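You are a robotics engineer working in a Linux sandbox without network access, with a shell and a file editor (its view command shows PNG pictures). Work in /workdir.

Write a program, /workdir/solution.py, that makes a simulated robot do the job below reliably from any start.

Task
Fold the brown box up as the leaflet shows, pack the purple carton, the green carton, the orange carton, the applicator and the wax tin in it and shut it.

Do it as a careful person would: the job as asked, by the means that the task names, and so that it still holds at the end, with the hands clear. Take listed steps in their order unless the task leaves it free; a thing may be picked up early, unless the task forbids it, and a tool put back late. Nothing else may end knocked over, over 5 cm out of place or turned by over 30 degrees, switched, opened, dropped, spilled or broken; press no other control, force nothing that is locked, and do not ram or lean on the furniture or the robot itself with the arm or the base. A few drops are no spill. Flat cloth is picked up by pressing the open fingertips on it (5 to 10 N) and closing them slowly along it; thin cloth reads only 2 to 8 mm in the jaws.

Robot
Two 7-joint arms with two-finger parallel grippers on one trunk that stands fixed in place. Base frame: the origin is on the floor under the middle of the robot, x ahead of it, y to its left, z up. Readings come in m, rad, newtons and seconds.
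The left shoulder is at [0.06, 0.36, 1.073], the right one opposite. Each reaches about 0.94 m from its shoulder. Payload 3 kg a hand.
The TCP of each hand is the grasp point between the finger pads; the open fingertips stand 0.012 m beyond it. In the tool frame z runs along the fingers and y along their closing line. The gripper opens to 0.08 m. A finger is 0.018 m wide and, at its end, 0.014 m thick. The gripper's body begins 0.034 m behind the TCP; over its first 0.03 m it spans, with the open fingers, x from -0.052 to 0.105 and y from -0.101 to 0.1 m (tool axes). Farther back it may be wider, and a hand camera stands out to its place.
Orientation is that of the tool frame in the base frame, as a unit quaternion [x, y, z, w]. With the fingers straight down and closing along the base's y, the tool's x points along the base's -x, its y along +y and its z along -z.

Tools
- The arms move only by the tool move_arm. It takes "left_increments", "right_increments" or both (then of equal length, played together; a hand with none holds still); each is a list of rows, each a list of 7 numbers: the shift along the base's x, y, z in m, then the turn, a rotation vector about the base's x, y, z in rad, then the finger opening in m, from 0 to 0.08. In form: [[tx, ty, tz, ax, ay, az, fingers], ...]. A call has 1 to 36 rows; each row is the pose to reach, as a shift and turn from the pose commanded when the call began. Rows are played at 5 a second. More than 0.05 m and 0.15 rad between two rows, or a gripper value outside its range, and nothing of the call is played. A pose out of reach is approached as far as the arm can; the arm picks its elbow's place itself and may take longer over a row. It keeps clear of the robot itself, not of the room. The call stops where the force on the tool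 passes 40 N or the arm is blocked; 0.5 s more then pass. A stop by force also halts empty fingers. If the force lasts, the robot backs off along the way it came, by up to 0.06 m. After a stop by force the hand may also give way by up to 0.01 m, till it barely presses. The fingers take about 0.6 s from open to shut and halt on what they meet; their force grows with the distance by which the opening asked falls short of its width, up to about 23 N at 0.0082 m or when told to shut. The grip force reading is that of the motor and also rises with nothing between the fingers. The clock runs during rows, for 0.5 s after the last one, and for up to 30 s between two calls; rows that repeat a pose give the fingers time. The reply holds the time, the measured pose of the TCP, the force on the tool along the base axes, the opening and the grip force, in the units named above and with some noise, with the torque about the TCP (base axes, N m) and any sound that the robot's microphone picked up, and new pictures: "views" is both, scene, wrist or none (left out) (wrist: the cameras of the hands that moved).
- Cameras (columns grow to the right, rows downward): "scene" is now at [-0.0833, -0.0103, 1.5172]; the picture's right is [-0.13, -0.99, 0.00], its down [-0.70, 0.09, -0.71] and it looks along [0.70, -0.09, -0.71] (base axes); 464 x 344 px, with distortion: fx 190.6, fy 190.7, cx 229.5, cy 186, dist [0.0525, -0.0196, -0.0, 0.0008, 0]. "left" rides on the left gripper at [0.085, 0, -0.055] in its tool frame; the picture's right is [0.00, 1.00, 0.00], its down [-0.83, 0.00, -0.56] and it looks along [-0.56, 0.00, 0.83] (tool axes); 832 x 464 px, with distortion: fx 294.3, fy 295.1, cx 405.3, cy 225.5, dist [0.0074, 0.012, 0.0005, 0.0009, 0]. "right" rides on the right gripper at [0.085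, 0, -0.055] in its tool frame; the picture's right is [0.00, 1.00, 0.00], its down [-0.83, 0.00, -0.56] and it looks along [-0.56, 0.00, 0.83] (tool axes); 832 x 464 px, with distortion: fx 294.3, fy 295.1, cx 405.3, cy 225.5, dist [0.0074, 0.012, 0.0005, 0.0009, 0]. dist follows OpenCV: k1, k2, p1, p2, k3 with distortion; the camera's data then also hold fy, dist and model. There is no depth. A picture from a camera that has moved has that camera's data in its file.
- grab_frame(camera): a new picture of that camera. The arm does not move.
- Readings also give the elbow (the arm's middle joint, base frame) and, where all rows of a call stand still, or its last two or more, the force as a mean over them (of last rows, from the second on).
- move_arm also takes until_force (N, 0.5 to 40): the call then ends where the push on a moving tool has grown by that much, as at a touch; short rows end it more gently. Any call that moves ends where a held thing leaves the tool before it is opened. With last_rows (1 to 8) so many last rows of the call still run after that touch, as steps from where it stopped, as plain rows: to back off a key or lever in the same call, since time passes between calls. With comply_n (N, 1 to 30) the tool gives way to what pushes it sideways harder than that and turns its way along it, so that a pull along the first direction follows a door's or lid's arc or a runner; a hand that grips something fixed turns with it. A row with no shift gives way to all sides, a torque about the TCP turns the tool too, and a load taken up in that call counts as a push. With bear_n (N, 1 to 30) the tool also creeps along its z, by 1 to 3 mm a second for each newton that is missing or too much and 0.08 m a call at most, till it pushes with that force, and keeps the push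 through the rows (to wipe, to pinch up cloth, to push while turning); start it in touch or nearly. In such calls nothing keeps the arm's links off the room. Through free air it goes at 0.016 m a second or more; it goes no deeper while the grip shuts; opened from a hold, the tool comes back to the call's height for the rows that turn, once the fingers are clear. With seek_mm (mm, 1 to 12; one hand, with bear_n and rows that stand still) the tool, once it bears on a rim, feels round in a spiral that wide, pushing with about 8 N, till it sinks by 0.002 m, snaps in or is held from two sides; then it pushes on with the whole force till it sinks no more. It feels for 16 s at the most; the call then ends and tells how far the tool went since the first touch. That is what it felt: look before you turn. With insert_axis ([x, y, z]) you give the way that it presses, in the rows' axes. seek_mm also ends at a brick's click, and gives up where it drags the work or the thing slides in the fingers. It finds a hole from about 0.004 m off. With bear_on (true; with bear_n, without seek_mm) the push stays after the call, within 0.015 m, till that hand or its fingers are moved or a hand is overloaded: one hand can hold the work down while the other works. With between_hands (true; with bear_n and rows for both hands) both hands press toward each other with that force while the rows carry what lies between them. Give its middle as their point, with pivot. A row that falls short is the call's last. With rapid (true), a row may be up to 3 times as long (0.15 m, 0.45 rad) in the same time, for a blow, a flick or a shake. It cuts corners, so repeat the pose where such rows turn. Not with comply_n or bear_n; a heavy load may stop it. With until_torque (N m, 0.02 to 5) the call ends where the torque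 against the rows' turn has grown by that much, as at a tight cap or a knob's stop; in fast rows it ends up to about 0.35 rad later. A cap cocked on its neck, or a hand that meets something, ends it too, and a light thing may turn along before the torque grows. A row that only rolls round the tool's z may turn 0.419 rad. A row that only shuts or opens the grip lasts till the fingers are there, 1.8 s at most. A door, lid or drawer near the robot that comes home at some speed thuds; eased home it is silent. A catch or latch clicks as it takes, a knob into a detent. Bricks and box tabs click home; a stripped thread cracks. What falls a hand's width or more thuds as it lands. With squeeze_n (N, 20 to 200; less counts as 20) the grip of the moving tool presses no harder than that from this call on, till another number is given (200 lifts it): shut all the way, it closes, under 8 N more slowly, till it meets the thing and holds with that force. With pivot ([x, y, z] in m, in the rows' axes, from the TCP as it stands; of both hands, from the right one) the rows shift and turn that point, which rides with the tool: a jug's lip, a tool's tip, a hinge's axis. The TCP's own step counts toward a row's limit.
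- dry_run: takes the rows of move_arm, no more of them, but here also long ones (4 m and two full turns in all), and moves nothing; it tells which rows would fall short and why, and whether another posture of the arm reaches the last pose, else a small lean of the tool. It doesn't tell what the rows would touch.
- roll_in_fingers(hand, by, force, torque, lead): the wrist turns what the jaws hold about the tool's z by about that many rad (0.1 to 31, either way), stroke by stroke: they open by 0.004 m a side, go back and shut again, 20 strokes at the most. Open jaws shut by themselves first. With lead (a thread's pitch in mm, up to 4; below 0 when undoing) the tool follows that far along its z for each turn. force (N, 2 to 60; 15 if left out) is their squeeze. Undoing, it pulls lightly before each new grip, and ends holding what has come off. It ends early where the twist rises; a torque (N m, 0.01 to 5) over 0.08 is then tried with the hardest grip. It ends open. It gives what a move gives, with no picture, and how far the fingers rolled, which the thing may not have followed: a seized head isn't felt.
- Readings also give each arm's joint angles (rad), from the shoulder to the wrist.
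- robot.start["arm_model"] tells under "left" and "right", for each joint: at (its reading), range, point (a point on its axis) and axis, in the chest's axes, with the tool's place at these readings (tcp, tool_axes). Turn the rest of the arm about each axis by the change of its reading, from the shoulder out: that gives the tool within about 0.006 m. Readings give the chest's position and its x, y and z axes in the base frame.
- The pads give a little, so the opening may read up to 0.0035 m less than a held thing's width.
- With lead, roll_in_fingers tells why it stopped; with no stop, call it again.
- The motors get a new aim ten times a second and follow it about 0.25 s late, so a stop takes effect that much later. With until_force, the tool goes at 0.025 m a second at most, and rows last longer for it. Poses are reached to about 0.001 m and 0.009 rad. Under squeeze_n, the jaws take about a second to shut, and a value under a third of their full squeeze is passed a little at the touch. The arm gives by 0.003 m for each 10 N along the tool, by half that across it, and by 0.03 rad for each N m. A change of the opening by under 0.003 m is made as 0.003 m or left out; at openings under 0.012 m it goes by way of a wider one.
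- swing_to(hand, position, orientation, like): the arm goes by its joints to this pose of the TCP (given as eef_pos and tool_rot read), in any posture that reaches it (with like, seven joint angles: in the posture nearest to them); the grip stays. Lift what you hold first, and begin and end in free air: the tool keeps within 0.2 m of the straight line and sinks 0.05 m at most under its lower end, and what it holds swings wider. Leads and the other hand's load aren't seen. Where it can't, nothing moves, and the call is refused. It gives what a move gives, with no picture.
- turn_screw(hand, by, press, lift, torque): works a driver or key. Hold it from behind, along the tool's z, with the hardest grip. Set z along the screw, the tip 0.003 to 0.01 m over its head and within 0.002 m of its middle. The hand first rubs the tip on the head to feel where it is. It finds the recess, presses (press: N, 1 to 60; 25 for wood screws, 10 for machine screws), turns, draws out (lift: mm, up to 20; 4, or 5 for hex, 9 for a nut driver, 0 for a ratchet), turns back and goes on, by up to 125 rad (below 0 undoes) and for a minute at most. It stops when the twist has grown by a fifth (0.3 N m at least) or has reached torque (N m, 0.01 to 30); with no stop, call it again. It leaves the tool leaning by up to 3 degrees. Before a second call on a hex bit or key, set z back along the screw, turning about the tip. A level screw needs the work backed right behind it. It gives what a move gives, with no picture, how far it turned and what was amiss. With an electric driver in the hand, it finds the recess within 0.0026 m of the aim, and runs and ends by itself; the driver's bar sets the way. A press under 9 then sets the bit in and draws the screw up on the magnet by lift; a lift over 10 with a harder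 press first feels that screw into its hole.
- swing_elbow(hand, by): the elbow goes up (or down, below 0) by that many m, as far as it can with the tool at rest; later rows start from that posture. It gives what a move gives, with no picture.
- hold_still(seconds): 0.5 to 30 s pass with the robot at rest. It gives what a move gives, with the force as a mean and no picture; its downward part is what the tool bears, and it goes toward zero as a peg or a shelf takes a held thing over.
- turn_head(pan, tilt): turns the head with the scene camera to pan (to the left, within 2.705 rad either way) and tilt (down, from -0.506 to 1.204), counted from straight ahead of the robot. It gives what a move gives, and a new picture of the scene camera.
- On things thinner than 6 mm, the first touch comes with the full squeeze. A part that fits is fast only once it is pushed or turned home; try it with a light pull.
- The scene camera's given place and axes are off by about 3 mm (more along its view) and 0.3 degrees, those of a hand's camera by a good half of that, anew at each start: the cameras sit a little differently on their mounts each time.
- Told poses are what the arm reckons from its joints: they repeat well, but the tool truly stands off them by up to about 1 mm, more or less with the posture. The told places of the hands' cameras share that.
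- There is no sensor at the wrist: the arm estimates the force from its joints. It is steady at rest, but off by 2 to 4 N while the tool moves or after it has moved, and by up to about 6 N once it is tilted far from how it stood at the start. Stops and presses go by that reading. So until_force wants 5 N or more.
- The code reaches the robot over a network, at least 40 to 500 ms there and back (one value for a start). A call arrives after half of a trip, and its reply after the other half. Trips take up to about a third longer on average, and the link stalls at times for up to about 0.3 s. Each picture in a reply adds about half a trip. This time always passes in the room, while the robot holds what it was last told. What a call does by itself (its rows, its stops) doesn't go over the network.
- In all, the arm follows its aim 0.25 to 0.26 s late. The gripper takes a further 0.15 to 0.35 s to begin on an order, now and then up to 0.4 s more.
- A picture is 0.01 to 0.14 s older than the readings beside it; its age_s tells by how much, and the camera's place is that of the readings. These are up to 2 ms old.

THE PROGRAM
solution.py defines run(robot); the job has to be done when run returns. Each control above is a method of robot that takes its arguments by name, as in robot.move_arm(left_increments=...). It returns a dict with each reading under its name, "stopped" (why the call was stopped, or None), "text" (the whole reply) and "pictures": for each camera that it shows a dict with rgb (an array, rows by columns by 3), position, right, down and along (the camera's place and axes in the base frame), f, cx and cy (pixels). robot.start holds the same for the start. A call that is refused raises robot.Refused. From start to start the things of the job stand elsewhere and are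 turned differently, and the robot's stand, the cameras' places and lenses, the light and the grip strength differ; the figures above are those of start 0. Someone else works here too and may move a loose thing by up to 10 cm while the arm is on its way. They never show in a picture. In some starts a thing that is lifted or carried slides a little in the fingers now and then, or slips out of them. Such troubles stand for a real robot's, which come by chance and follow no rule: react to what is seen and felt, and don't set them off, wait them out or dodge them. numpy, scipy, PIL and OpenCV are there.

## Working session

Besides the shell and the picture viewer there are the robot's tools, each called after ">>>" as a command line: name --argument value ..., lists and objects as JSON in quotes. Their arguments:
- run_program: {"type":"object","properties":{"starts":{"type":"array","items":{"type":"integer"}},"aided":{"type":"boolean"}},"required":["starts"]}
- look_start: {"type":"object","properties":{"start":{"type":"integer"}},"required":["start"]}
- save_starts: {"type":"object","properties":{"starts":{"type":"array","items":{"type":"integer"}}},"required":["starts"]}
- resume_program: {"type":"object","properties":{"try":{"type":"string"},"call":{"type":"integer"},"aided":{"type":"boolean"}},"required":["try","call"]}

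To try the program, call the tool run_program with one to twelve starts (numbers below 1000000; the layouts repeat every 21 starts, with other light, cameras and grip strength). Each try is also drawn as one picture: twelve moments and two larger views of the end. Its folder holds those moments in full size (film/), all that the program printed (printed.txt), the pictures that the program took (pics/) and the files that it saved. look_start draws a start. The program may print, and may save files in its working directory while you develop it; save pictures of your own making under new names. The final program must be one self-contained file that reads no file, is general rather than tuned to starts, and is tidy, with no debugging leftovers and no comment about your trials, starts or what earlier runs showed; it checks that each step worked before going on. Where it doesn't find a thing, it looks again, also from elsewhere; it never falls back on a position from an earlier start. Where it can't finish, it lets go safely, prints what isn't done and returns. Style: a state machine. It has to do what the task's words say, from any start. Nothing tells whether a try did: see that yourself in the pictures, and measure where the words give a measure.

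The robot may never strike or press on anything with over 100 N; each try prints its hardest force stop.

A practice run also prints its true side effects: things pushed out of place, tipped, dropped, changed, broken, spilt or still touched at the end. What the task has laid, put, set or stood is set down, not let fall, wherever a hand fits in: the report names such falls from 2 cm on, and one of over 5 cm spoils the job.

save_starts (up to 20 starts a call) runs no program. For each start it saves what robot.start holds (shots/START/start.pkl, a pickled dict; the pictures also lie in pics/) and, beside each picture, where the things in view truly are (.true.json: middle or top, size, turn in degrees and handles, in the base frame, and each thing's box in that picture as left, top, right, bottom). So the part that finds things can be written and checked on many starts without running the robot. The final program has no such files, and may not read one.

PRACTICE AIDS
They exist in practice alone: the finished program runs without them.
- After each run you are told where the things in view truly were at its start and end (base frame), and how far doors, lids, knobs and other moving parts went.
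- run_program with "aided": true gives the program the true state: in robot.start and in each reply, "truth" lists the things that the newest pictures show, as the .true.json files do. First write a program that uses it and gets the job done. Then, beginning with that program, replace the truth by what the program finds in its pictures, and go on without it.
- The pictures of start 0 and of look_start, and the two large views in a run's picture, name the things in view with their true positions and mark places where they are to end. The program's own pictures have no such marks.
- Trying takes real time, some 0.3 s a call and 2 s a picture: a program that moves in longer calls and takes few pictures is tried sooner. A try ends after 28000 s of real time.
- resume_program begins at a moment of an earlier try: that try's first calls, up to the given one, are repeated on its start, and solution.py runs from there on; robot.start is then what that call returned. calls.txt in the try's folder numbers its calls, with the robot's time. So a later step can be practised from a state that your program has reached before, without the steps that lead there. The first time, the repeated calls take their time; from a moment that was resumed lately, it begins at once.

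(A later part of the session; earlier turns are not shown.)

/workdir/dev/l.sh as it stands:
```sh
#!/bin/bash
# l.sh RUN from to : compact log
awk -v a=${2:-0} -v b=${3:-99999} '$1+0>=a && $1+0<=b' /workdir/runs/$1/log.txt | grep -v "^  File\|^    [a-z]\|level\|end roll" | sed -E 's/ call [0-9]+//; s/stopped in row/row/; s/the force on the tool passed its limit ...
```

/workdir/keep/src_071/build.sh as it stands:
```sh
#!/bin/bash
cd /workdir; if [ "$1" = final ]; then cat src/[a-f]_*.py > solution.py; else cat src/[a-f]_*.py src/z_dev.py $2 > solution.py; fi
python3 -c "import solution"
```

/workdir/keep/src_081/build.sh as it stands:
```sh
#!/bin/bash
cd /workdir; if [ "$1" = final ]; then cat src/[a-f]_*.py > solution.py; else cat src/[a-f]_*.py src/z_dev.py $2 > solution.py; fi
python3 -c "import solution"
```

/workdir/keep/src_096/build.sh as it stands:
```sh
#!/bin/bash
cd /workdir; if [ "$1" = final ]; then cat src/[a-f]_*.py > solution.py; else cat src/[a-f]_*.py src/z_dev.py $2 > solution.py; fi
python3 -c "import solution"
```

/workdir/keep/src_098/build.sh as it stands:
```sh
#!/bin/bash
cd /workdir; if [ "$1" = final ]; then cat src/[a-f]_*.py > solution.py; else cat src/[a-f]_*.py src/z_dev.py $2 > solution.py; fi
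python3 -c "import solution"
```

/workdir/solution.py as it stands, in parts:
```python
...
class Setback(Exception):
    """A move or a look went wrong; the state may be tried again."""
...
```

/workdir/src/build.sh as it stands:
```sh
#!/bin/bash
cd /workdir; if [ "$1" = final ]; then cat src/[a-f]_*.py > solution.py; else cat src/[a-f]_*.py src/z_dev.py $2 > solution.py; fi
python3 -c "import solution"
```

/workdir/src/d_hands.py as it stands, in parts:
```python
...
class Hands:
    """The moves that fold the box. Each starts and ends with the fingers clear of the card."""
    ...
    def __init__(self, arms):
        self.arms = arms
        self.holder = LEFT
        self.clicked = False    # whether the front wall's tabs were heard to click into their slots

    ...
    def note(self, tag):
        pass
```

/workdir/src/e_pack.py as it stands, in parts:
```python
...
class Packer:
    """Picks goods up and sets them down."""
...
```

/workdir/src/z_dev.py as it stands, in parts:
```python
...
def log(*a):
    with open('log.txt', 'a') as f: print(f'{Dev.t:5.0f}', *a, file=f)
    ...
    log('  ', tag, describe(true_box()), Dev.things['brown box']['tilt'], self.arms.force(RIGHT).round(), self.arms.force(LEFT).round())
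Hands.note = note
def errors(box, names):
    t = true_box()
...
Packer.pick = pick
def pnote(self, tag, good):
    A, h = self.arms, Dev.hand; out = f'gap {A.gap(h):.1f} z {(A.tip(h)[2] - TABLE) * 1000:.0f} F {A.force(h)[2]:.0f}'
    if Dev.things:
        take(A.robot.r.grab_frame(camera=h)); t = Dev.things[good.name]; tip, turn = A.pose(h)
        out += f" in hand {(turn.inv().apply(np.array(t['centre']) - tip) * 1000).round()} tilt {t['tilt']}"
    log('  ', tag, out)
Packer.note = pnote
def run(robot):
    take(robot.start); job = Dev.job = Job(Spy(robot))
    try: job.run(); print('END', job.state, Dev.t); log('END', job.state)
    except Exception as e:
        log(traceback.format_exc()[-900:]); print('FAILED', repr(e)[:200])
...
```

View /workdir/runs/098_start13/film.png

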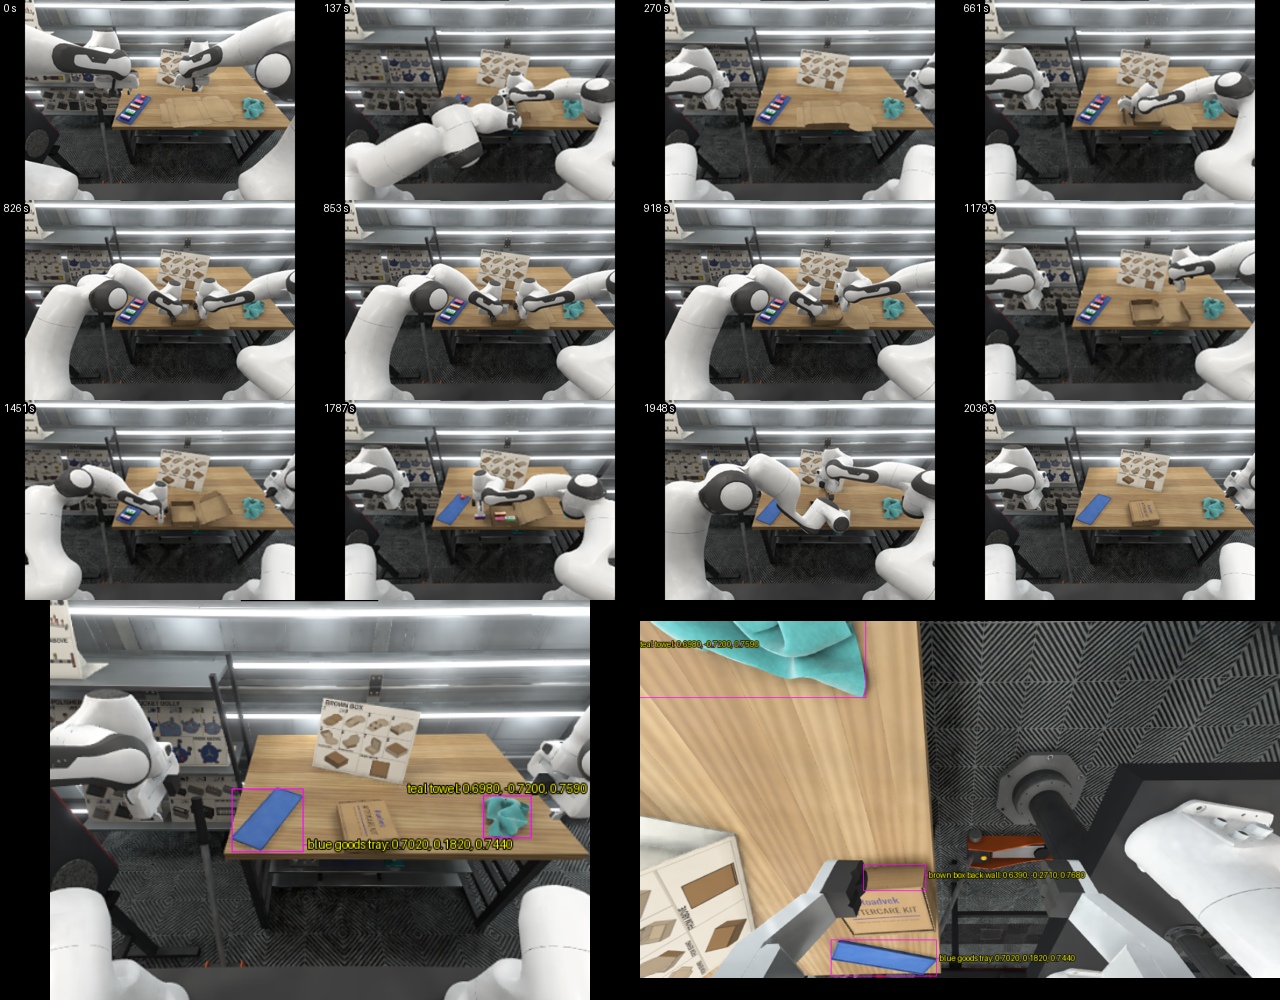

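```bash
cd /workdir; W=170 dev/l.sh 098_start18 1640 1690; for s in 19 11 14 15; do echo "== $s"; W=150 dev/l.sh 098_start$s | grep -v " moved\|over gap\|down gap\|hover\|parked\|goods\|^ *[0-9]* pick\|pressed\|sweep_ear\|carry\|turned\|held thing\|tuck_ear"; done
```

```text
 1642 goods app(0.767,0.128,88)E(1,1,-6,t0) wax(0.836,0.130,-21)E(5,-1,0,t0) in: 3
 1646 hover app(0.765,0.125,-87)
 1646 pick applicator left pitch 0 open 46
 1653 STOP row 1 (left hand): 40N
 1654 moved applicator [0.766, 0.125, 0.755] -> [0.766, 0.126, 0.782] -88.0 2
 1655 moved applicator [0.766, 0.126, 0.782] -> [0.766, 0.126, 0.793] -88.0 2
 1657 moved applicator [0.766, 0.126, 0.793] -> [0.598, -0.016, 0.793] -87.0 2
 1657 over gap 20.5 z 54 F -1 in hand [ 2. -0. 0.] tilt 2
 1661 moved applicator [0.598, -0.016, 0.793] -> [0.598, -0.017, 0.751] -87.0 2
 1661 down gap 20.5 z 12 F 0 in hand [ 1. -0. 1.] tilt 2 |  (0.628,-0.186,+3.1)
 1682 parked right [-1.97 1.42 1.87 2.26 -1.26 1.7 -1.25]
 1686 goods wax(0.836,0.129,7)E(5,-3,0,t0) in: 3
== 19

 42 room edge 0.520 tray [0.526 0.022] [0.86 0.296] towel -0.628 mount [ 1.9 1. -0.7 0.4 -0.6 0.9] (0.714,-0.245,+1.7) 
 59 pry fold 0 w 53
 92 STOP row 3 (right hand): 40N |  (0.718,-0.243,+1.3) RS=19 E(-0.2,1.7,0.0)
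 100 bend fold 18 w 53 |  (0.734,-0.243,+0.8) RS=33 E(-0.4,1.7,0.0)
 140 push_side left near side 147 |  (0.734,-0.242,+0.5) RS=83 RFE=-6 RBE=-5
 197 pry fold -1 w 53 |  (0.621,-0.208,+0.2) LS=14
 237 bend fold 13 w 53
 255 STOP row 16 (right hand): 40N |  (0.617,-0.208,+0.6) LS=32
 280 push_side right far side 147 |  (0.616,-0.208,+0.5) LS=82
 552 pry fold 0 w 58.5 |  (0.627,-0.210,+0.2) WT=6 E(0.1,1.7,-0.1)
 590 pry fold 4 w 58.5 |  (0.626,-0.217,+0.3)
 615 bend fold 5 w 58.5 |  (0.625,-0.222,+0.5) WT=8
 641 pry fold 6 w 58.5 |  (0.624,-0.228,+0.9) WT=12
 692 bend fold 10 w 58.5 |  (0.628,-0.211,+0.6) WT=20
 717 bend fold 20 w 58.5 |  (0.627,-0.226,+0.6) WT=22
 742 bend fold 22 w 58.5 |  (0.627,-0.233,+0.9) WT=70
 802 pull_front |  (0.631,-0.186,+0.0) FW=33 WT=54 RS=83 RBE=42 LS=83 LBE=46 E(-0.4,1.8,-0.0) E:FW-3
 832 roll_front
 865 pinched (0.631,-0.184,+0.1) FW=89 WT=85 IW=80 RS=89 RFE=90 LFE=90 0 [ 1. -0. -2.] [ 0. -1. 7.]
 871 eased (0.631,-0.185,+0.0) IW=84 0 [ 1. -0. -2.] [-7. 5. 26.]
 873 pinched (0.631,-0.185,+0.0) 0 [ 1. -0. -2.] [ 1. -2. 5.]
 878 eased (0.631,-0.185,+0.0) 0 [ 1. 0. -2.] [-6. 4. 24.]
 881 pinched (0.631,-0.185,+0.0) IW=88 0 [ 1. 0. -2.] [ 1. -2. 5.]
 886 eased (0.631,-0.185,+0.0) IW=90 0 [ 1. 0. -2.] [-5. 4. 25.]
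 889 pinched (0.631,-0.185,+0.0) WT=73 IW=98 0 [ 1. -0. -2.] [-1. 0. 7.]
 894 eased (0.631,-0.185,+0.0) IW=100 0 [ 1. 0. -2.] [-6. 5. 24.]
 897 pinched (0.630,-0.185,+0.2) WT=70 IW=104 0 [ 1. 0. -2.] [-1. 1. 8.]
 902 eased (0.631,-0.186,+0.2) 0 [ 1. 0. -2.] [-6. 6. 28.]
 905 pinched (0.631,-0.186,+0.3) IW=110 0 [ 1. 0. -2.] [0. 1. 7.]
 911 SOUND heard: click, click
 911 eased (0.631,-0.187,+0.2) WT=90 IW=90 0 [ 1. 0. -2.] [-5. 4. 26.] |  (0.631,-0.187,+0.3) LS=89 E(0.1,2.2,0.1)
 930 press_ridge
 942 -> 55.00047998272073 |  (0.631,-0.187,+0.3)
 950 pry fold 0 w 45 |  (0.630,-0.180,+0.2) FL=18
 992 bend fold 17 w 45 |  (0.630,-0.173,-0.1) FL=40
 1017 turn_up fold 41 w 45
 1048 overfold fold 70 w 45 |  (0.626,-0.208,+0.2) FL=102
 1081 bend fold 1 w 45 |  (0.648,-0.204,+4.1) RW=30
 1106 turn_up fold 29 w 45
 1143 pry fold 0 w 45 |  (0.642,-0.205,+3.4) LW=7
 1178 pry fold 7 w 45 |  (0.634,-0.204,+2.5) LW=24
 1214 bend fold 26 w 45 |  (0.627,-0.204,+1.8) LW=53
 1313 lift_lid |  (0.628,-0.201,+2.8) BW=14 FL=100 E:LID+4
 1358 raise_back |  (0.628,-0.200,+3.1) BW=29 E:LID+3 |  (0.628,-0.200,+3.1)
 1730 lost SETBACK the wax tin is not between the fingers |  (0.628,-0.200,+3.1)
 1790 shut_lid
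 1817 ready (0.629,-0.199,+4.0) LID=34 RBE=90 LBE=90 0 [ 2. -2. -0.] [1. 3. 1.]
 1820 squeezed (0.629,-0.198,+4.0) RW=92 LW=97 0 [ 7. -2. -0.] [-5. 1. 1.]
 1825 down (0.632,-0.198,+6.0) LID=60 LW=100 0 [ 4. -1. 1.] [-2. 1. 1.]
 1827 let go (0.631,-0.197,+7.0) LID=62 RW=88 LW=87 0 [ 0. -0. -1.] [ 1. 2. -0.]
 1834 home (0.634,-0.198,+7.0) LID=89 0 [3. 2. 4.] [ 1. 2. -0.]
 1839 -> 178.51351351351352 |  (0.634,-0.198,+7.0) BW=90 E(0.7,2.4,0.2)
 1856 press_lid
 1882 -> 53.80004795568893 |  (0.634,-0.198,+7.0) E(1.0,2.3,0.1) E:LW-7
 1900 END State.DONE
== 11

 42 room edge 0.518 tray [0.55 0.092] [0.88 0.238] towel -0.626 mount [ 1.1 2.1 -0.9 4.3 -0.4 -2.5] (0.697,-0.196,-15.2) 
 60 pry fold 0 w 53 |  (0.701,-0.198,-15.6) RS=11
 92 bend fold 11 w 53 |  (0.707,-0.200,-16.1) RS=31
 133 push_side left near side 147 |  (0.707,-0.199,-16.5) RS=83 RFE=-6 RBE=-6
 187 pry fold 0 w 53
 210 STOP stopped (right hand): 40N |  (0.622,-0.190,+0.7) LS=14
 220 bend fold 14 w 53 |  (0.610,-0.191,+1.4) LS=34
 265 push_side right far side 147 |  (0.608,-0.191,+1.3) LS=82
 541 pry fold 0 w 58.5 |  (0.626,-0.195,+0.3)
 575 pry fold 1 w 58.5 |  (0.625,-0.202,+0.5)
 609 pry fold 0 w 58.5 |  (0.625,-0.209,+0.6)
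 640 pry fold 0 w 58.5 |  (0.624,-0.218,+0.7) WT=8
 702 pry fold 7 w 58.5 |  (0.627,-0.196,+0.1) WT=13
 728 bend fold 12 w 58.5 |  (0.625,-0.201,+0.2) WT=19
 754 bend fold 17 w 58.5 |  (0.625,-0.206,+0.6) WT=27
 780 bend fold 27 w 58.5
 792 STOP row 10 (right hand): 40N |  (0.625,-0.211,+0.5)
 825 turn_up fold 29 w 58.5
 870 pull_front |  (0.627,-0.185,+0.2) FW=33 WT=46 IW=4 RS=84 RBE=44 LS=83 LBE=47 E:FW-3 E:WT+7
 902 roll_front
 934 pinched (0.626,-0.187,+0.0) FW=90 WT=71 IW=109 RS=88 RFE=90 LS=88 LFE=90 0 [ 0. 0. -1.] [-2. 0. 5.]
 938 STOP row 1 (left hand): 40N
 938 eased (0.626,-0.187,+0.0) 0 [-0. 0. -1.] [0. 1. 2.]
 941 pinched (0.626,-0.187,+0.1) 0 [-0. -0. -1.] [-0. 0. 1.]
 945 STOP row 1 (left hand): 40N
 945 eased (0.627,-0.186,-0.1) IW=107 0 [ 0. -0. -0.] [-0. 1. 1.]
 948 pinched (0.627,-0.186,-0.1) IW=109 0 [ 0. -0. -0.] [-1. 2. -0.]
 952 STOP row 1 (left hand): 40N
 952 eased (0.629,-0.186,-0.1) 0 [ 0. 1. -1.] [-2. 1. 2.]
 955 pinched (0.629,-0.187,-0.0) 0 [ 0. 1. -1.] [-1. 2. -1.]
 959 STOP row 1 (left hand): 40N
 959 eased (0.630,-0.186,-0.2) IW=106 0 [ 0. 1. -1.] [-1. 2. 3.]
 962 pinched (0.630,-0.187,-0.2) IW=111 0 [ 0. 1. -1.] [-1. 1. 0.]
 973 eased (0.632,-0.184,+0.0) WT=73 IW=99 0 [ 1. 1. -1.] [-1. 4. 6.]
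 976 pinched (0.631,-0.187,+0.0) IW=108 1 [ 1. 1. -1.] [-1. 2. 0.]
 982 SOUND heard: click, click
 982 eased (0.632,-0.187,-0.0) WT=89 IW=90 0 [ 1. 1. -1.] [-5. 2. 26.] |  (0.632,-0.187,+0.0) LS=89
 1001 press_ridge
 1013 -> 55.00177586148291 |  (0.632,-0.187,+0.0)
 1042 pry fold 0 w 45 |  (0.626,-0.156,-0.2) FL=9
 1073 pry fold 8 w 45 |  (0.626,-0.147,-0.5) FL=20
 1101 bend fold 19 w 45 |  (0.625,-0.127,-0.8) FL=42
 1148 turn_up fold 42 w 45
 1182 overfold fold 71 w 45 |  (0.626,-0.174,+0.0) FL=102
 1216 bend fold 0 w 45 |  (0.637,-0.170,+3.2) RW=49
 1242 pry fold 0 w 45 |  (0.632,-0.170,+2.4) LW=6
 1281 pry fold 5 w 45 |  (0.623,-0.169,+1.7) LW=22 E:LW+4
 1316 bend fold 26 w 45 |  (0.606,-0.164,-2.3) LW=50
 1438 lift_lid |  (0.628,-0.189,-0.1) BW=15 RS=90 E:BW-3 E:LID+4
 1483 raise_back |  (0.627,-0.189,+0.2) BW=29 E:LID+4 |  (0.627,-0.189,+0.3)
 1782 lost SETBACK the purple carton slipped out |  (0.627,-0.189,+0.2)
 2036 shut_lid
 2064 ready (0.628,-0.188,+1.0) LID=34 RBE=90 LBE=90 0 [ 0. -1. -0.] [0. 2. 1.]
 2068 squeezed (0.628,-0.187,+1.0) RW=92 LW=97 0 [6. 2. 0.] [-4. 2. 0.]
 2072 down (0.631,-0.187,+2.0) LID=61 0 [ 1. -0. 1.] [-3. 2. 1.]
 2074 let go (0.630,-0.186,+4.0) LID=63 RW=88 LW=87 0 [-1. 1. 1.] [0. 1. 1.]
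 2082 home (0.633,-0.186,+3.0) LID=89 0 [-2. 0. 4.] [1. 1. 1.]
 2087 -> 178.51351351351352 |  (0.633,-0.186,+3.0) BW=90 E:BW+18 E:LID-19 q0.72
 2105 press_lid
 2130 -> 54.000047983301826 |  (0.633,-0.186,+3.0) LID=90 E(2.3,0.2,0.2) q0.61
 2149 END State.DONE
== 14

 42 room edge 0.520 tray [0.586 0.052] [0.916 0.222] towel -0.626 mount [-1.2 -0.4 1.6 1.1 -0.4 -0.9] (0.698,-0.247,-22.5) 
 59 pry fold -1 w 53 |  (0.700,-0.249,-22.6) RS=19
 105 bend fold 17 w 53 |  (0.710,-0.253,-23.3) RS=34
 145 push_side left near side 147 |  (0.711,-0.253,-24.1) RS=83 RFE=-4 RBE=-4
 200 pry fold 0 w 53 |  (0.622,-0.191,+0.5) LS=19
 259 push_side right far side 147 |  (0.620,-0.192,+0.2) LS=81
 517 pry fold -1 w 58.5 |  (0.618,-0.198,+0.6) WT=8
 559 pry fold 6 w 58.5 |  (0.617,-0.202,+0.8) WT=12
 596 bend fold 10 w 58.5 |  (0.617,-0.205,+1.0) WT=21
 622 bend fold 19 w 58.5 |  (0.616,-0.211,+1.5) WT=29
 669 turn_up fold 31 w 58.5
 715 pull_front |  (0.631,-0.189,+0.5) FW=31 WT=55 IW=-1 RBE=51 LS=82 LBE=49 E:WT-3
 747 roll_front
 781 pinched (0.631,-0.190,+0.5) FW=90 WT=72 IW=108 RS=88 RFE=90 RBE=45 LS=85 LFE=90 LBE=47 0 [-1. 1. -2.] [-2. -1. 5.]
 787 SOUND heard: click, click
 787 eased (0.631,-0.191,+0.3) WT=90 IW=89 0 [-1. -0. -2.] [-7. 4. 26.] |  (0.631,-0.191,+0.3) LS=89
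 807 press_ridge
 819 -> 55.00047998272073 |  (0.632,-0.191,+0.4)
 848 pry fold 0 w 45 |  (0.629,-0.158,-0.1) FL=19
 889 bend fold 18 w 45 |  (0.629,-0.140,-0.5) FL=42
 935 turn_up fold 43 w 45
 969 overfold fold 70 w 45 |  (0.627,-0.208,-0.2) FL=102
 1003 bend fold 0 w 45 |  (0.639,-0.202,+4.6) RW=49
 1031 pry fold -1 w 45 |  (0.633,-0.201,+3.9) LW=19
 1073 bend fold 19 w 45 |  (0.624,-0.200,+2.6) LW=21 E:LW+5
 1101 bend fold 26 w 45 |  (0.606,-0.198,+0.6) LW=40
 1150 turn_up fold 42 w 45
 1278 lift_lid |  (0.632,-0.189,+0.5) BW=15 RS=90
 1325 raise_back |  (0.633,-0.189,+0.7) BW=29 E:LID+4 |  (0.633,-0.189,+0.7)
 1436 lost SETBACK the purple carton is not between the fingers |  (0.633,-0.189,+0.7)
 1895 shut_lid
 1924 ready (0.635,-0.187,+1.0) LID=34 RBE=90 LBE=90 0 [ 1. -2. 1.] [ 3. 0. -0.]
 1927 squeezed (0.634,-0.185,+1.0) RW=92 LW=93 0 [ 5. -1. 3.] [-4. 1. -0.]
 1932 down (0.637,-0.185,+3.0) LID=61 LW=96 0 [ 2. -2. 2.] [-0. -0. 0.]
 1934 let go (0.639,-0.184,+5.0) RW=88 LW=87 0 [-0. 0. -0.] [ 4. 1. -0.]
 1942 home (0.643,-0.186,+5.0) LID=90 0 [-3. 0. 8.] [ 3. 1. -0.]
 1947 -> 178.51351351351352 |  (0.643,-0.186,+5.0) BW=90
 1966 press_lid
 1992 -> 53.20009594885933 |  (0.643,-0.186,+5.0)
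 2013 END State.DONE
== 15

 45 room edge 0.520 tray [ 0.548 -0.004] [0.88 0.164] towel -0.676 mount [ 0.7 0.1 -0.3 0.5 2.6 1.5] (0.701,-0.225,-2.4) 
 63 pry fold 0 w 53 |  (0.706,-0.225,-2.8) RS=20
 124 push_side left near side 147 |  (0.707,-0.225,-3.1) RS=83 RFE=-4 RBE=-4
 186 pry fold 0 w 53 |  (0.621,-0.236,+0.5) LS=19
 250 push_side right far side 147 |  (0.620,-0.236,+0.4) LS=82
 518 pry fold 0 w 58.5 |  (0.617,-0.240,+1.0) WT=12
 565 pry fold 10 w 58.5 |  (0.616,-0.246,+1.4) WT=18
 604 bend fold 17 w 58.5 |  (0.615,-0.250,+1.7) WT=29
 632 turn_up fold 29 w 58.5
 704 pull_front |  (0.631,-0.201,+0.3) FW=32 WT=54 IW=-1 RS=83 RBE=46 LS=82 LBE=48
 737 roll_front
 771 pinched (0.630,-0.196,+0.5) FW=89 WT=97 IW=62 RS=90 RFE=90 RBE=44 LFE=90 0 [ 1. 1. -1.] [-2. 1. 6.]
 778 eased (0.631,-0.197,+0.5) 0 [ 1. 1. -1.] [-6. 6. 25.]
 781 pinched (0.630,-0.197,+0.5) 0 [ 1. 1. -1.] [0. 0. 5.]
 788 eased (0.631,-0.197,+0.6) IW=64 0 [ 1. 1. -1.] [-7. 7. 26.]
 791 pinched (0.631,-0.197,+0.6) 0 [ 1. 1. -1.] [ 1. -1. 5.]
 798 eased (0.631,-0.197,+0.5) WT=95 0 [ 1. 1. -1.] [-6. 7. 27.]
 801 pinched (0.630,-0.197,+0.7) IW=66 0 [ 1. 1. -1.] [ 1. -1. 7.]
 807 eased (0.631,-0.198,+0.6) 0 [ 1. 1. -1.] [-7. 6. 26.]
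 811 pinched (0.630,-0.197,+0.7) 0 [ 1. 1. -1.] [ 1. -1. 5.]
 817 eased (0.630,-0.197,+0.7) 0 [ 1. 1. -1.] [-7. 6. 26.]
 821 pinched (0.630,-0.197,+0.7) 0 [ 1. 1. -1.] [ 1. -2. 5.]
 828 eased (0.630,-0.198,+0.6) IW=69 0 [ 1. 1. -1.] [-7. 6. 26.] |  (0.629,-0.194,+0.7) FW=50 WT=69 IW=40 RS=83 RFE=82 LFE=82 E:FW+4 E:WT-45 E:IW+47 E
 850 roll_front
 882 pinched (0.629,-0.190,+0.9) FW=89 WT=85 IW=80 RS=89 RFE=90 LFE=90 0 [ 0. 2. -2.] [ 1. -0. 6.]
 888 eased (0.629,-0.191,+0.8) IW=84 0 [ 0. 2. -2.] [-5. 5. 26.]
 892 pinched (0.629,-0.190,+0.9) WT=81 IW=85 0 [ 0. 1. -2.] [-0. 0. 5.]
 899 eased (0.629,-0.191,+0.8) 0 [ 0. 2. -2.] [-5. 6. 23.]
 903 pinched (0.629,-0.191,+0.5) WT=74 IW=96 0 [ 0. 2. -2.] [1. 0. 4.]
 909 eased (0.629,-0.192,+0.8) WT=74 RFE=90 LFE=90 0 [-0. 1. -2.] [-5. 4. 26.]
 913 pinched (0.629,-0.192,+0.6) 0 [-0. 1. -2.] [-2. 1. 6.]
 920 eased (0.629,-0.192,+0.8) 0 [-0. 1. -2.] [-6. 7. 26.]
 924 pinched (0.629,-0.191,+0.6) WT=70 IW=105 0 [-0. 1. -2.] [-1. 2. 7.]
 931 eased (0.629,-0.192,+0.9) 0 [-0. 1. -2.] [-7. 6. 25.]
 934 pinched (0.629,-0.193,+0.9) IW=109 0 [-0. 1. -2.] [-2. 2. 7.]
 937 SOUND heard: click, click
 941 eased (0.630,-0.193,+1.1) WT=89 IW=90 0 [-0. 1. -2.] [-5. 4. 24.] |  (0.630,-0.193,+1.0) LS=89
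 963 press_ridge
 976 -> 54.80043195723616 |  (0.630,-0.193,+1.0)
 985 pry fold 0 w 45 |  (0.629,-0.187,+0.7) FL=18
 1031 bend fold 19 w 45 |  (0.628,-0.172,+0.5) FL=44
 1059 turn_up fold 44 w 45
 1096 overfold fold 71 w 45 |  (0.618,-0.195,+2.1) FL=103
 1132 bend fold 0 w 45 |  (0.627,-0.191,+5.0) RW=49
 1162 pry fold 0 w 45 |  (0.620,-0.192,+4.6) LW=19
 1207 bend fold 19 w 45 |  (0.610,-0.191,+2.3) LW=46
 1235 turn_up fold 47 w 45
 1372 lift_lid |  (0.633,-0.219,+0.3) BW=15
 1427 raise_back |  (0.633,-0.220,+0.4) BW=30 |  (0.633,-0.219,+0.3)
 1956 shut_lid
 1986 ready (0.635,-0.218,+1.0) LID=34 RBE=90 LBE=90 0 [ 1. 0. -1.] [-1. 1. -0.]
 1990 squeezed (0.636,-0.217,+1.0) RW=92 LW=98 0 [ 5. 1. -1.] [-6. 2. 1.]
 1995 down (0.637,-0.216,+2.0) LID=60 0 [2. 2. 2.] [-5. 3. -1.]
 1998 let go (0.638,-0.215,+4.0) LID=62 RW=88 LW=87 0 [ 0. 0. -1.] [-1. 3. -0.]
 2007 home (0.640,-0.216,+4.0) LID=89 0 [1. 3. 5.] [-1. 2. -0.]
 2012 -> 178.51351351351352 |  (0.640,-0.216,+4.0) BW=90 E:BW+15 E:LID-16 q0.73
 2032 press_lid
 2058 -> 53.900024014648885 |  (0.640,-0.216,+4.0) LID=91
 2082 END State.DONE
```

```bash
cd /workdir; sed -n 1,380p src/c_eyes.py
```

```text
# ---------------------------------------------------------------------------- pictures

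STEP, LINE = 0, 1       # the kinds of mark: a step in colour, a dark line
DIRECTIONS = 12
COLOURS = {             # range of hue and least depth of colour
    'wax tin': (-15, 13, 0.4), 'applicator': (13, 48, 0.19), 'purple carton': (45, 92, 0.25),
    'tray': (100, 160, 0.3), 'towel': (160, 205, 0.3), 'green carton': (190, 250, 0.25),
    'orange carton': (-60, -15, 0.48), 'wood': (-100, -54, 0.14),
}


def bell(across, width, along, length=5):
    weights = np.exp(-0.5 * (across / width) ** 2 - 0.5 * (along / length) ** 2).astype(np.float32)
    return weights / weights.sum()


class View:
    """A picture with the pose of its camera. The mount is the camera's error: m and rad, in its own axes."""

    FOCUS = 0.27    # the mount's error turns the camera about the point this far ahead
    WOOD = (0.13, -0.29)    # the logarithms of the wood's red and blue over its green, in white light
    FINGER = np.array([(0.34, 0.24), (0.64, 0.24), (1.3, 0.9), (0.55, 0.9), (0.34, 0.56)])

    def __init__(self, picture, mount=np.zeros(6)):
        self.told = np.array(picture['position'], float), np.array([picture[k] for k in ('right', 'down', 'along')], float)
        self.lens = np.array([[picture['f'], 0, picture['cx']], [0, picture['fy'], picture['cy']], [0, 0, 1]])
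        self.rgb, inside = (cv2.undistort(image, self.lens, np.array(picture['dist'], float))
                            for image in (picture['rgb'], np.full(picture['rgb'].shape[:2], 255, np.uint8)))
        for side in (-1, 1):
            finger = self.FINGER * [side, 1] * self.lens.diagonal()[:2] + self.lens[:2, 2]
            cv2.fillPoly(inside, [finger.astype(np.int32)], 0)
        self.free = cv2.erode(inside, np.ones((9, 9)), borderValue=0) > 250
        self.remount(mount)

    def remount(self, mount):
        position, axes = self.told
        self.axes = Rot.from_rotvec(mount[3:]).as_matrix() @ axes
        self.position = position + mount[:3] @ axes + self.FOCUS * (axes[2] - self.axes[2])

    def project(self, points):
        seen = (points - self.position) @ (self.lens @ self.axes).T
        return seen[..., :2] / np.maximum(seen[..., 2:], 1e-3)

    def from_above(self, image, xs, ys):
        """An image of this view redrawn on the table top: rows along x, columns along y."""
        pixels = self.project(np.stack(np.broadcast_arrays(xs[:, None], ys[None, :], TABLE), -1)).astype(np.float32)
        return cv2.remap(image.astype(np.uint8), pixels[..., 0], pixels[..., 1], cv2.INTER_NEAREST) > 0

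    def spot(self, pixel, z):
        """The point at this height that a pixel shows."""
        ray = np.linalg.solve(self.lens @ self.axes, [*pixel, 1])
        return self.position + ray * (z - self.position[2]) / min(ray[2], -1e-3)

    def brown(self):
        """The pixels that show wood or card."""
        hue, saturation, value = cv2.split(cv2.cvtColor(cv2.blur(self.rgb, (5, 5)), cv2.COLOR_RGB2HSV))
        warm = self.free & (hue > 5) & (hue < 34) & (saturation > 25) & (value > 50)
        return warm & (saturation > 0.55 * np.percentile(saturation[warm], 85)) if warm.sum() > 5000 else self.free

    def colours(self):
        """The hue and the depth of each pixel's colour. The wood tells the colour of the light."""
        rgb = cv2.GaussianBlur(self.rgb, (3, 3), 0)
        log, clipped = np.log(rgb + np.float32(8)), rgb[..., 0] > 250
        log[clipped & (rgb[..., 1] < 220), 0] += 0.12
        chroma = log[..., [0, 2]] - log[..., [1]]
        wood = self.brown & ~clipped if (self.brown & ~clipped).sum() > 3000 else self.brown
        red, blue = cv2.split(chroma - np.median(chroma[wood], 0) + np.float32(self.WOOD))
        return np.degrees(np.arctan2(blue, red)), np.hypot(red, blue)

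    def painted(self, name):
        """The pixels that have the colour of this thing."""
        (hue, depth), (least, most, palest) = self.colours, COLOURS[name]
        return ((hue - least) % 360 < most - least) & (depth > palest) & self.free

    def marks(self):
        """How much each pixel looks like a mark, by kind and direction: sharp maps and spread ones."""
        log = np.log(self.rgb.astype(np.float32) + 12)
        sharp, spread = np.zeros((2, 2, DIRECTIONS, *self.free.shape), np.float32)
        x, y = np.meshgrid(np.arange(-12, 13), np.arange(-12, 13))
        for k in range(DIRECTIONS):
            c, s = cosd(180 * k / DIRECTIONS), sind(180 * k / DIRECTIONS)
            along, across = x * c + y * s, y * c - x * s
            steps = cv2.filter2D(log, -1, across * (bell(across, 0.8, along) / 0.64 - bell(across, 2.2, along) / 6.9))
            usual = steps[::3, ::3][self.brown[::3, ::3]]
            size = np.linalg.norm(usual, axis=1)
            noise = np.linalg.cholesky(np.cov(usual[size <= np.percentile(size, 90)].T) + np.eye(3) * 0.0004 ** 2)
            step = (cv2.transform(steps, np.linalg.inv(noise)) ** 2).sum(2) / 9
            darker = cv2.filter2D(log[..., 1], -1, bell(across, 4, along) - bell(across, 1.6, along))
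            for kind, strength in ((STEP, step), (LINE, (np.maximum(darker, 0) / 0.012) ** 2)):
                mark = np.log1p(np.minimum(strength, 30))
                sharp[kind, k] = (mark - cv2.filter2D(mark, -1, bell(across, 4.5, along, 2))) * self.free
                wide = cv2.dilate(sharp[kind, k], np.ones((5, 5)))
                spread[kind, k] = (wide - cv2.blur(wide, (25, 25))) * self.free
        return sharp, spread

    def match(self, points, tangents, kinds, spread=False):
        """How well marks at these places in the room fit the picture."""
        if not points.size:
            return np.atleast_2d(points[..., 0])
        pixels = self.project(points)
        run = self.project(points + 0.002 * tangents) - pixels
        direction = np.rint(np.arctan2(run[..., 1], run[..., 0]) * DIRECTIONS / math.pi) % DIRECTIONS
        height, width = self.free.shape
        rows = np.clip(pixels[..., 1], 0, height - 1) + (kinds * DIRECTIONS + direction) * height
        maps = self.marks[spread].reshape(-1, width)
        return cv2.remap(maps, *(np.atleast_2d(a).astype(np.float32) for a in (pixels[..., 0], rows)), cv2.INTER_LINEAR)

    def shows(self, points):
        column, row = np.moveaxis(np.clip(self.project(points), 0, np.array(self.free.shape[::-1]) - 1).astype(int), -1, 0)
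        return self.free[row, column]


# ---------------------------------------------------------------------------- the box in the pictures

Marks = collections.namedtuple('Marks', 'points tangents kinds shown')
SLOTS = {               # dark lines: the slots for the tabs, and the gaps round the lid once it is shut
    'base': [((38, -85.3), (75, -85.3)), ((-38, -85.3), (-75, -85.3))],
    'lid': [((99.7, 150), (99.7, 315)), ((-99.7, 150), (-99.7, 315)), ((-95, 319.3), (95, 319.3))],
}


def pieces(start, end):
    """The middles and directions of short pieces of a line in the flat blank."""
    run = np.subtract(end, start)
    count = max(1, round(np.linalg.norm(run) / 13))
    shares = (np.arange(count) + 0.5) / count
    return [(*(start + share * run), *unit(run)) for share in shares if np.linalg.norm(run) > 6]


def blank_lines():
    """For each panel, the pieces of its cut edges, of its crease and of its slots."""
    lines = {}
    for name, panel in PANELS.items():
        children = [child.outline for child in PANELS.values() if child.parent == name]
        cuts = []
        for start, end in zip(panel.outline, panel.outline[1:]):
            for piece in pieces(start, end):
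                inside = (cv2.pointPolygonTest(np.float32(child), piece[:2], True) for child in children)
                if name != 'base' and max(inside, default=-9) < -1:
                    cuts.append(piece)
        crease = pieces(panel.outline[-1], panel.outline[0]) if panel.parent else []
        slots = [piece for start, end in SLOTS.get(name, []) for piece in pieces(start, end)]
        lines[name] = [np.array(found).reshape(-1, 4) for found in (cuts, crease, slots)]
    return lines


LINES = blank_lines()


def hidden(points, eye, frames):
    """Which of the points lie behind a panel, seen from the eye."""
    behind = np.zeros(points.shape[:2], bool)
    for name, (turn, shift) in frames.items():
        source, target = ((p - shift[:, None]) @ turn - [0, 0, CARD / 2] for p in (eye, points))
        share = target[..., 2:] / (target[..., 2:] - source[..., 2:] + 1e-9)
        hit = (target + share * (source - target))[..., :2]
        corners = cv2.convexHull(np.float32(PANELS[name].outline))[:, 0]
        inward = (np.roll(corners, -1, 0) - corners) @ [[0, 1], [-1, 0]]
        within = (hit @ inward.T > (corners * inward).sum(1)).all(-1)
        behind |= within & (share[..., 0] > 0) & (share[..., 0] < 1) & (np.abs(target[..., 2]) > 2.2)
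    return behind


def box_marks(folds, names, eye):
    """The marks that these panels leave in a picture taken from the eye, all in the box's axes."""
    frames, parts = panel_frames(folds), []
    sources = {name: (eye - shift[:, None]) @ turn for name, (turn, shift) in frames.items()}
    count = max(np.size(fold) for fold in folds.values())

    def add(lines, height, kind, shown, inward=0.0):
        flat = np.column_stack([lines[:, :2], np.full(len(lines), height)]) - inward
        points = np.broadcast_to(flat @ np.swapaxes(turn, 1, 2) + shift[:, None], (count, len(lines), 3))
        tangents = np.broadcast_to(lines[:, 2:] @ np.swapaxes(turn, 1, 2)[:, :2], points.shape)
        parts.append((points, tangents, np.full(points.shape[:2], kind), np.broadcast_to(shown, points.shape[:2])))

    for name in names:
        (turn, shift), (cuts, crease, slots), panel = frames[name], LINES[name], PANELS[name]
        inner_face = sources[name][..., 2] > CARD / 2
        middle = np.mean(panel.outline, 0)
        normals = cuts[:, [3, 2]] * [1, -1]
        normals *= np.sign(((cuts[:, :2] - middle) * normals).sum(1, keepdims=True))
        sight = sources[name] - np.column_stack([cuts[:, :2], np.zeros(len(cuts))])
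        cut_face = (sight[..., :2] * normals).sum(-1) > 0.3 * np.linalg.norm(sight, axis=-1)
        add(cuts, CARD, STEP, inner_face | cut_face)
        add(cuts, 0, STEP, ~inner_face | cut_face)
        add(slots, CARD / 2, LINE, inner_face if name == 'base' else turn[:, 2, 2:] < -0.99)
        if panel.parent:
            fold = np.reshape(folds[name], (-1, 1))
            corner = np.tan(np.radians(np.minimum(fold, 100) / 2))[..., None] * CARD / 2 * [*panel.outward, 0]
            groove = inner_face & (sources[panel.parent][..., 2] > CARD / 2)
            add(crease, CARD, LINE, groove, -corner)
            add(crease, CARD, STEP, groove & (fold > 25), -corner)
            add(crease, 0, STEP, ~inner_face & (fold > 25), corner / 2)
    points, tangents, kinds, shown = (np.concatenate(part, 1) for part in zip(*parts))
    return Marks(points, tangents, kinds, shown & ~hidden(points, eye, frames))


def family(*names):
    """These panels and all that hang on them."""
    found = list(names)
    for name in HINGED:
        if PANELS[name].parent in found and name not in found:
            found.append(name)
    return found


def climb(score, start, spans, rounds=4):
    """Raises the score by scanning one coordinate after the other, over ever shorter spans."""
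    best = np.array(start, float)
    for shrink in 0.55 ** np.arange(rounds):
        for step in np.diag(spans) * shrink / 5:
            best = max((best + k * step for k in (0, -1, 1, -2, 2, -3, 3, -4, 4, -5, 5)), key=score)
    return best


class BoxFit:
    """Lays the box over some views until its edges and creases lie on those in the pictures."""

    FAIR = 0.45     # the least quality of a fit that is believed

    def __init__(self, views, box):
        self.views, self.box = views, Box(*box.origin[:2], box.yaw, box.folds)

    def pose(self):
        return np.array([*self.box.origin[:2], self.box.yaw])

    def shown_marks(self, names, every=1):
        found = [box_marks(self.box.folds, names, self.box.local(view.position)) for view in self.views]
        return [[part[marks.shown][::every] for part in marks[:3]] for marks in found]

    def matches(self, marks, poses, spread=False):
        """For each pose (x, y, yaw) of the box, the match of each mark."""
        poses = np.atleast_2d(poses)
        turns = Rot.from_euler('z', -poses[:, 2:]).as_matrix()
        origins = np.column_stack([poses[:, :2], np.full(len(poses), TABLE)])[:, None]
        return np.hstack([view.match(points @ turns / 1000 + origins, tangents @ turns, kinds, spread)
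                          for view, (points, tangents, kinds) in zip(self.views, marks)])

    def search(self, names, reach, swing):
        """Tries all poses within reach (m) and swing of the present one."""
        shifts = np.arange(-reach, reach + 0.001, 0.004)
        grid = np.stack(np.meshgrid(shifts, shifts, [0.0]), -1).reshape(-1, 3) + self.pose()
        marks, peaks = self.shown_marks(names, 3), []
        for turn in np.radians(np.arange(-swing, swing + 0.1, 1.5)):
            scores = self.matches(marks, grid + [0, 0, turn], True).sum(1)
            peaks += [(scores[k], *(grid[k] + [0, 0, turn])) for k in np.argsort(scores)[-2:]]
        marks = self.shown_marks(names)

        def score(pose):
            return self.matches(marks, pose).sum()

        best = max((climb(score, peak[1:], [0.004, 0.004, 0.018]) for peak in sorted(peaks)[-5:]), key=score)
        self.box = Box(*best, self.box.folds)

    def polish(self):
        marks = self.shown_marks(PANELS)
        best = climb(lambda pose: self.matches(marks, pose).sum(), self.pose(), [0.001, 0.001, 0.005], 3)
        self.box = Box(*best, self.box.folds)

    def calibrate(self, mount):
        """Fits the camera's mount together with the pose, and gives the mount."""
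        marks = self.shown_marks(PANELS)

        def score(values):
            for view in self.views:
                view.remount(values[3:])
            return self.matches(marks, values[:3]).sum() - ((values[3:] / 0.003) ** 2).sum()

        best = np.concatenate([self.pose(), mount])
        for _ in range(2):
            best = climb(score, best, [0.004, 0.004, 0.012] + [0.005] * 3 + [0.006] * 3, 5)
        score(best)
        self.box = Box(*best[:3], self.box.folds)
        return best[3:]

    def scan(self, names, stiffness):
        """Tries all folds of one panel or two. Each degree away from the present fold costs the stiffness."""
        step = 1 if len(names) == 1 else 3
        grids = np.meshgrid(*(self.box.folds[name] + np.arange(-135, 135, step) for name in names))
        possible = np.all([(grid > -9) & (grid < 125) for grid in grids], 0)
        tried = {name: grid[possible] for name, grid in zip(names, grids)}
        scores = -stiffness * sum(np.minimum(np.abs(folds - self.box.folds[name]), 30) for name, folds in tried.items())
        turn = self.box.turn.as_matrix().T
        for view in self.views:
            marks = box_marks({**self.box.folds, **tried}, family(*names), self.box.local(view.position))
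            match = view.match(marks.points @ turn / 1000 + self.box.origin, marks.tangents @ turn, marks.kinds)
            scores = scores + (match * marks.shown).sum(1)
        self.box.folds.update({name: float(folds[np.argmax(scores)]) for name, folds in tried.items()})

    def track(self, moved):
        """Finds the box near where it was, with these panels folded anyhow. Tells whether it did."""
        still = [name for name in PANELS if name not in family(*moved)]
        chains = [[PANELS[name].parent, name] for name in moved if PANELS[name].parent in moved]
        before = self.box
        ajar = [(PANELS, 0.024, 6, gape) for gape in (16, 26, 8) if 'lid' in moved]
        for names, reach, swing, gape in ((still, 0.048, 12, 0), (PANELS, 0.048, 12, 0), *ajar, (still, 0.16, 42, 0)):
            self.box = Box(*before.origin[:2], before.yaw, {**before.folds, 'lid': before.folds['lid'] - gape})
            self.search(names, reach, swing)
            if self.quality(names) > self.FAIR:
                for group in chains + [[name] for name in moved]:
                    self.scan(group, 0.03)
                self.polish()
                for name in HINGED:
                    self.scan([name], 0.1 if name in moved else 1.5)
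                self.polish()
                if min(self.quality(PANELS), self.quality(family(*moved) or PANELS)) > self.FAIR:
                    return True
        return False

    def quality(self, names):
        """The mean match of the marks that these panels should leave in the pictures."""
        marks = self.shown_marks(names)
        seen = sum(view.shows(self.box.origin + self.box.turn.apply(points) / 1000).sum()
                   for view, (points, _, _) in zip(self.views, marks) if len(points))
        return self.matches(marks, self.pose()).sum() / (seen + 10)


# ---------------------------------------------------------------------------- the goods in the pictures

GOODS = {'purple carton': (75, 28, 26), 'green carton': (70, 40, 18), 'orange carton': (80, 26, 20),
         'applicator': (70, 32, 22), 'wax tin': (45, 45, 20)}
TIN = 'wax tin'
Good = collections.namedtuple('Good', 'name foot yaw size')     # the foot is the middle of its underside


def good_corners(name, size):
    """The corners of a good from its foot, mm. Of the tin only the red lid counts."""
    if name == TIN:
        return np.array([(cosd(a) / 2, sind(a) / 2, z) for a in range(0, 360, 15) for z in (0.65, 1)]) * size
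    return np.array([(x, y, z) for x in (-0.5, 0.5) for y in (-0.5, 0.5) for z in (0, 1)]) * size


class GoodFit:
    """Lays a good over some views until its outline holds most of its colour and of its label."""

    def __init__(self, views, name):
        self.views, self.name = views, name
        self.own = [view.painted(name) for view in views]
        self.weights = []
        for view, own in zip(views, self.own):
            other = functools.reduce(np.logical_or, map(view.painted, GOODS))
            green = cv2.blur(view.rgb[..., 1], (5, 5))
            label = (view.colours[1] < 0.17) & (green > 0.7 * np.median(green[view.brown]))
            cases = [own, ~view.free, label, view.painted('tray'), view.painted('wood'), other]
            weights = [1, 0, 0.7 if 'carton' in name else 0.1, -1, -0.2 if 'orange' in name else -1, -0.4]
            self.weights.append(np.select(cases, weights, 0.2).astype(np.float32))

    def blotches(self):
        """Where patches of the good's colour lie."""
        found = []
        for view, own in zip(self.views, self.own):
            _, _, stats, middles = cv2.connectedComponentsWithStats(cv2.erode(own.astype(np.uint8), np.ones((2, 2))))
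            for k in 1 + np.argsort(-stats[1:, cv2.CC_STAT_AREA])[:4]:
                spot = view.spot(middles[k], TABLE + 0.02)
                if stats[k, cv2.CC_STAT_AREA] > 25 and all(np.linalg.norm(spot - other) > 0.03 for other in found):
                    found.append(spot)
        return found

    def cover(self, corners):
        """For each view, the weights within the outline, its pixels in sight and its area."""
        found = np.zeros((len(self.views), 3))
        for k, (view, weights) in enumerate(zip(self.views, self.weights)):
            pixels = np.clip(view.project(corners), -999, 1999)
            (left, top), (right, bottom) = np.maximum([pixels.min(0), pixels.max(0) + 2], 0).astype(int)
            patch = weights[top:bottom, left:right]
            if patch.size:
                hull = cv2.convexHull(np.int32((pixels - [left, top]) * 16))
                inside = patch[cv2.fillConvexPoly(np.zeros(patch.shape, np.uint8), hull, 1, shift=4) > 0]
                found[k] = inside.sum(), np.count_nonzero(inside), cv2.contourArea(hull) / 256
        return found

    def find(self, possible, floor_at):
        """The good that fits best at a possible place, upright or on its side, or None."""
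        spots = list(filter(possible, self.blotches()))
        length, width, height = GOODS[self.name]
```

```bash
cd /workdir; python3 - <<'E'
import re
for f in ('d_hands','e_pack','f_job'):
    p=f'src/{f}.py'; s=open(p).read()
    s=re.sub(r"\n    def note\(self[^\n]*\n        pass\n","",s)
    s=re.sub(r" *self(\.hands)?\.note\([^\n]*\n","",s)
    open(p,'w').write(s)
p='src/z_dev.py'; s=open(p).read()
s=s.replace("Hands.note = note\n","""_seat = Hands.seat_tabs
def seat(self):
    _seat(self); note(self, 'seated')
Hands.seat_tabs = seat
def _init(self, text): Exception.__init__(self, text); log('   SETBACK', text)
Setback.__init__ = _init
""")
a=s.index("def pnote"); b=s.index("def run(robot)")
s=s[:a]+"""_put = Packer.put
def put(self, good, grasp, foot, *a, **k):
    ok = _put(self, good, grasp, foot, *a, **k)
    if not ok: log('   put failed', good.name)
    return ok
Packer.put = put
"""+s[b:]
open(p,'w').write(s)
E
grep -n "note" src/[a-f]_*.py; tail -5 src/d_hands.py; tail -5 src/e_pack.py; src/build.sh final; python3 -m pyflakes solution.py 2>&1 | head; awk 'length>120' solution.py | wc -l; wc solution.py
```

```text
src/a_geometry.py:7:to the side wall nearest the robot, Y to the lid, Z up. Angles are in degrees unless noted.
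                arms.nudge(hand, [UP * 0.002, UP * 0.004])
                tip, turn = arms.pose(hand)
                opening = min(80, arms.gap(hand) + 16)
                back = tip - turn.apply(UP * 0.04)
                arms.move(hand, *[(tip, turn, opening)] * 3, (back, turn), (back + UP * 0.06, turn), step=0.015)
        for x in (0, 55, -55):
            if self.put(good, grasp, box.point(RELAY[0] + x, RELAY[1], 0), turn, 0.045):
                return
        self.put(good, grasp, grasp.tip - UP * grasp.height, grasp.turn, 0.045, slack=0.05)
        raise Setback(f'no room to set the {good.name} down')
python3.13: No module named pyflakes
11
 1926 11472 94479 solution.py
```

```bash
cd /workdir; src/build.sh dev
cat > dev/s.sh <<'E'
#!/bin/bash
# s.sh RUNNO : one summary line or two per start
for r in /workdir/runs/$1_start*; do
python3 - $r <<'P'
import sys,re,collections,os
r=sys.argv[1]; L=open(r+'/log.txt').read().split('\n'); c=collections.Counter(); ev=[]
for l in L:
    w=l.split()
    if len(w)<2: continue
    if w[1] in ('pry','bend','turn_up','overfold','push_side','sweep_ear','tuck_ear','pull_front','roll_front','seated','press_ridge','lift_lid','raise_back','pick','shut_lid','press_lid','tuck_flap','carry'): c[w[1]]+=1
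    if w[1] in ('SETBACK','NOBOX','put'): ev.append(' '.join(w[:9])[:60])
    if w[1]=='short': c['short']+=1
    if 'STOP' in l and 'limit' in l: c['40N']+=1
    if 'thud' in l: ev.append(w[0]+' THUD')
    if w[1]=='END': end=w[0]+' '+w[2]
base=dict(push_side=2,sweep_ear=4,tuck_ear=2,pull_front=1,roll_front=1,press_ridge=1,lift_lid=1,raise_back=1,shut_lid=1,press_lid=1,overfold=1)
print(os.path.basename(r), globals().get('end','??'), ' '.join(f'{k}={v}' for k,v in c.items() if base.get(k)!=v), '|', '; '.join(ev[:6]), f'(+{len(ev)-6})' if len(ev)>6 else '')
P
done
E
chmod +x dev/s.sh; dev/s.sh 098
```

```text
098_start11 2149 State.DONE pry=11 bend=8 carry=7 40N=6 turn_up=2 pick=11 |  
098_start13 2036 State.DONE pry=7 carry=3 40N=2 bend=5 roll_front=2 turn_up=2 pick=10 |  
098_start14 2013 State.DONE pry=6 bend=7 carry=6 turn_up=3 pick=11 |  
098_start15 2082 State.DONE pry=6 carry=3 bend=4 turn_up=3 roll_front=2 pick=9 |  
098_start18 1924 State.DONE pry=7 carry=7 bend=8 40N=3 turn_up=2 overfold=2 pick=10 |  
098_start19 1900 State.DONE pry=8 40N=2 bend=9 carry=4 turn_up=2 pick=11 |  
```

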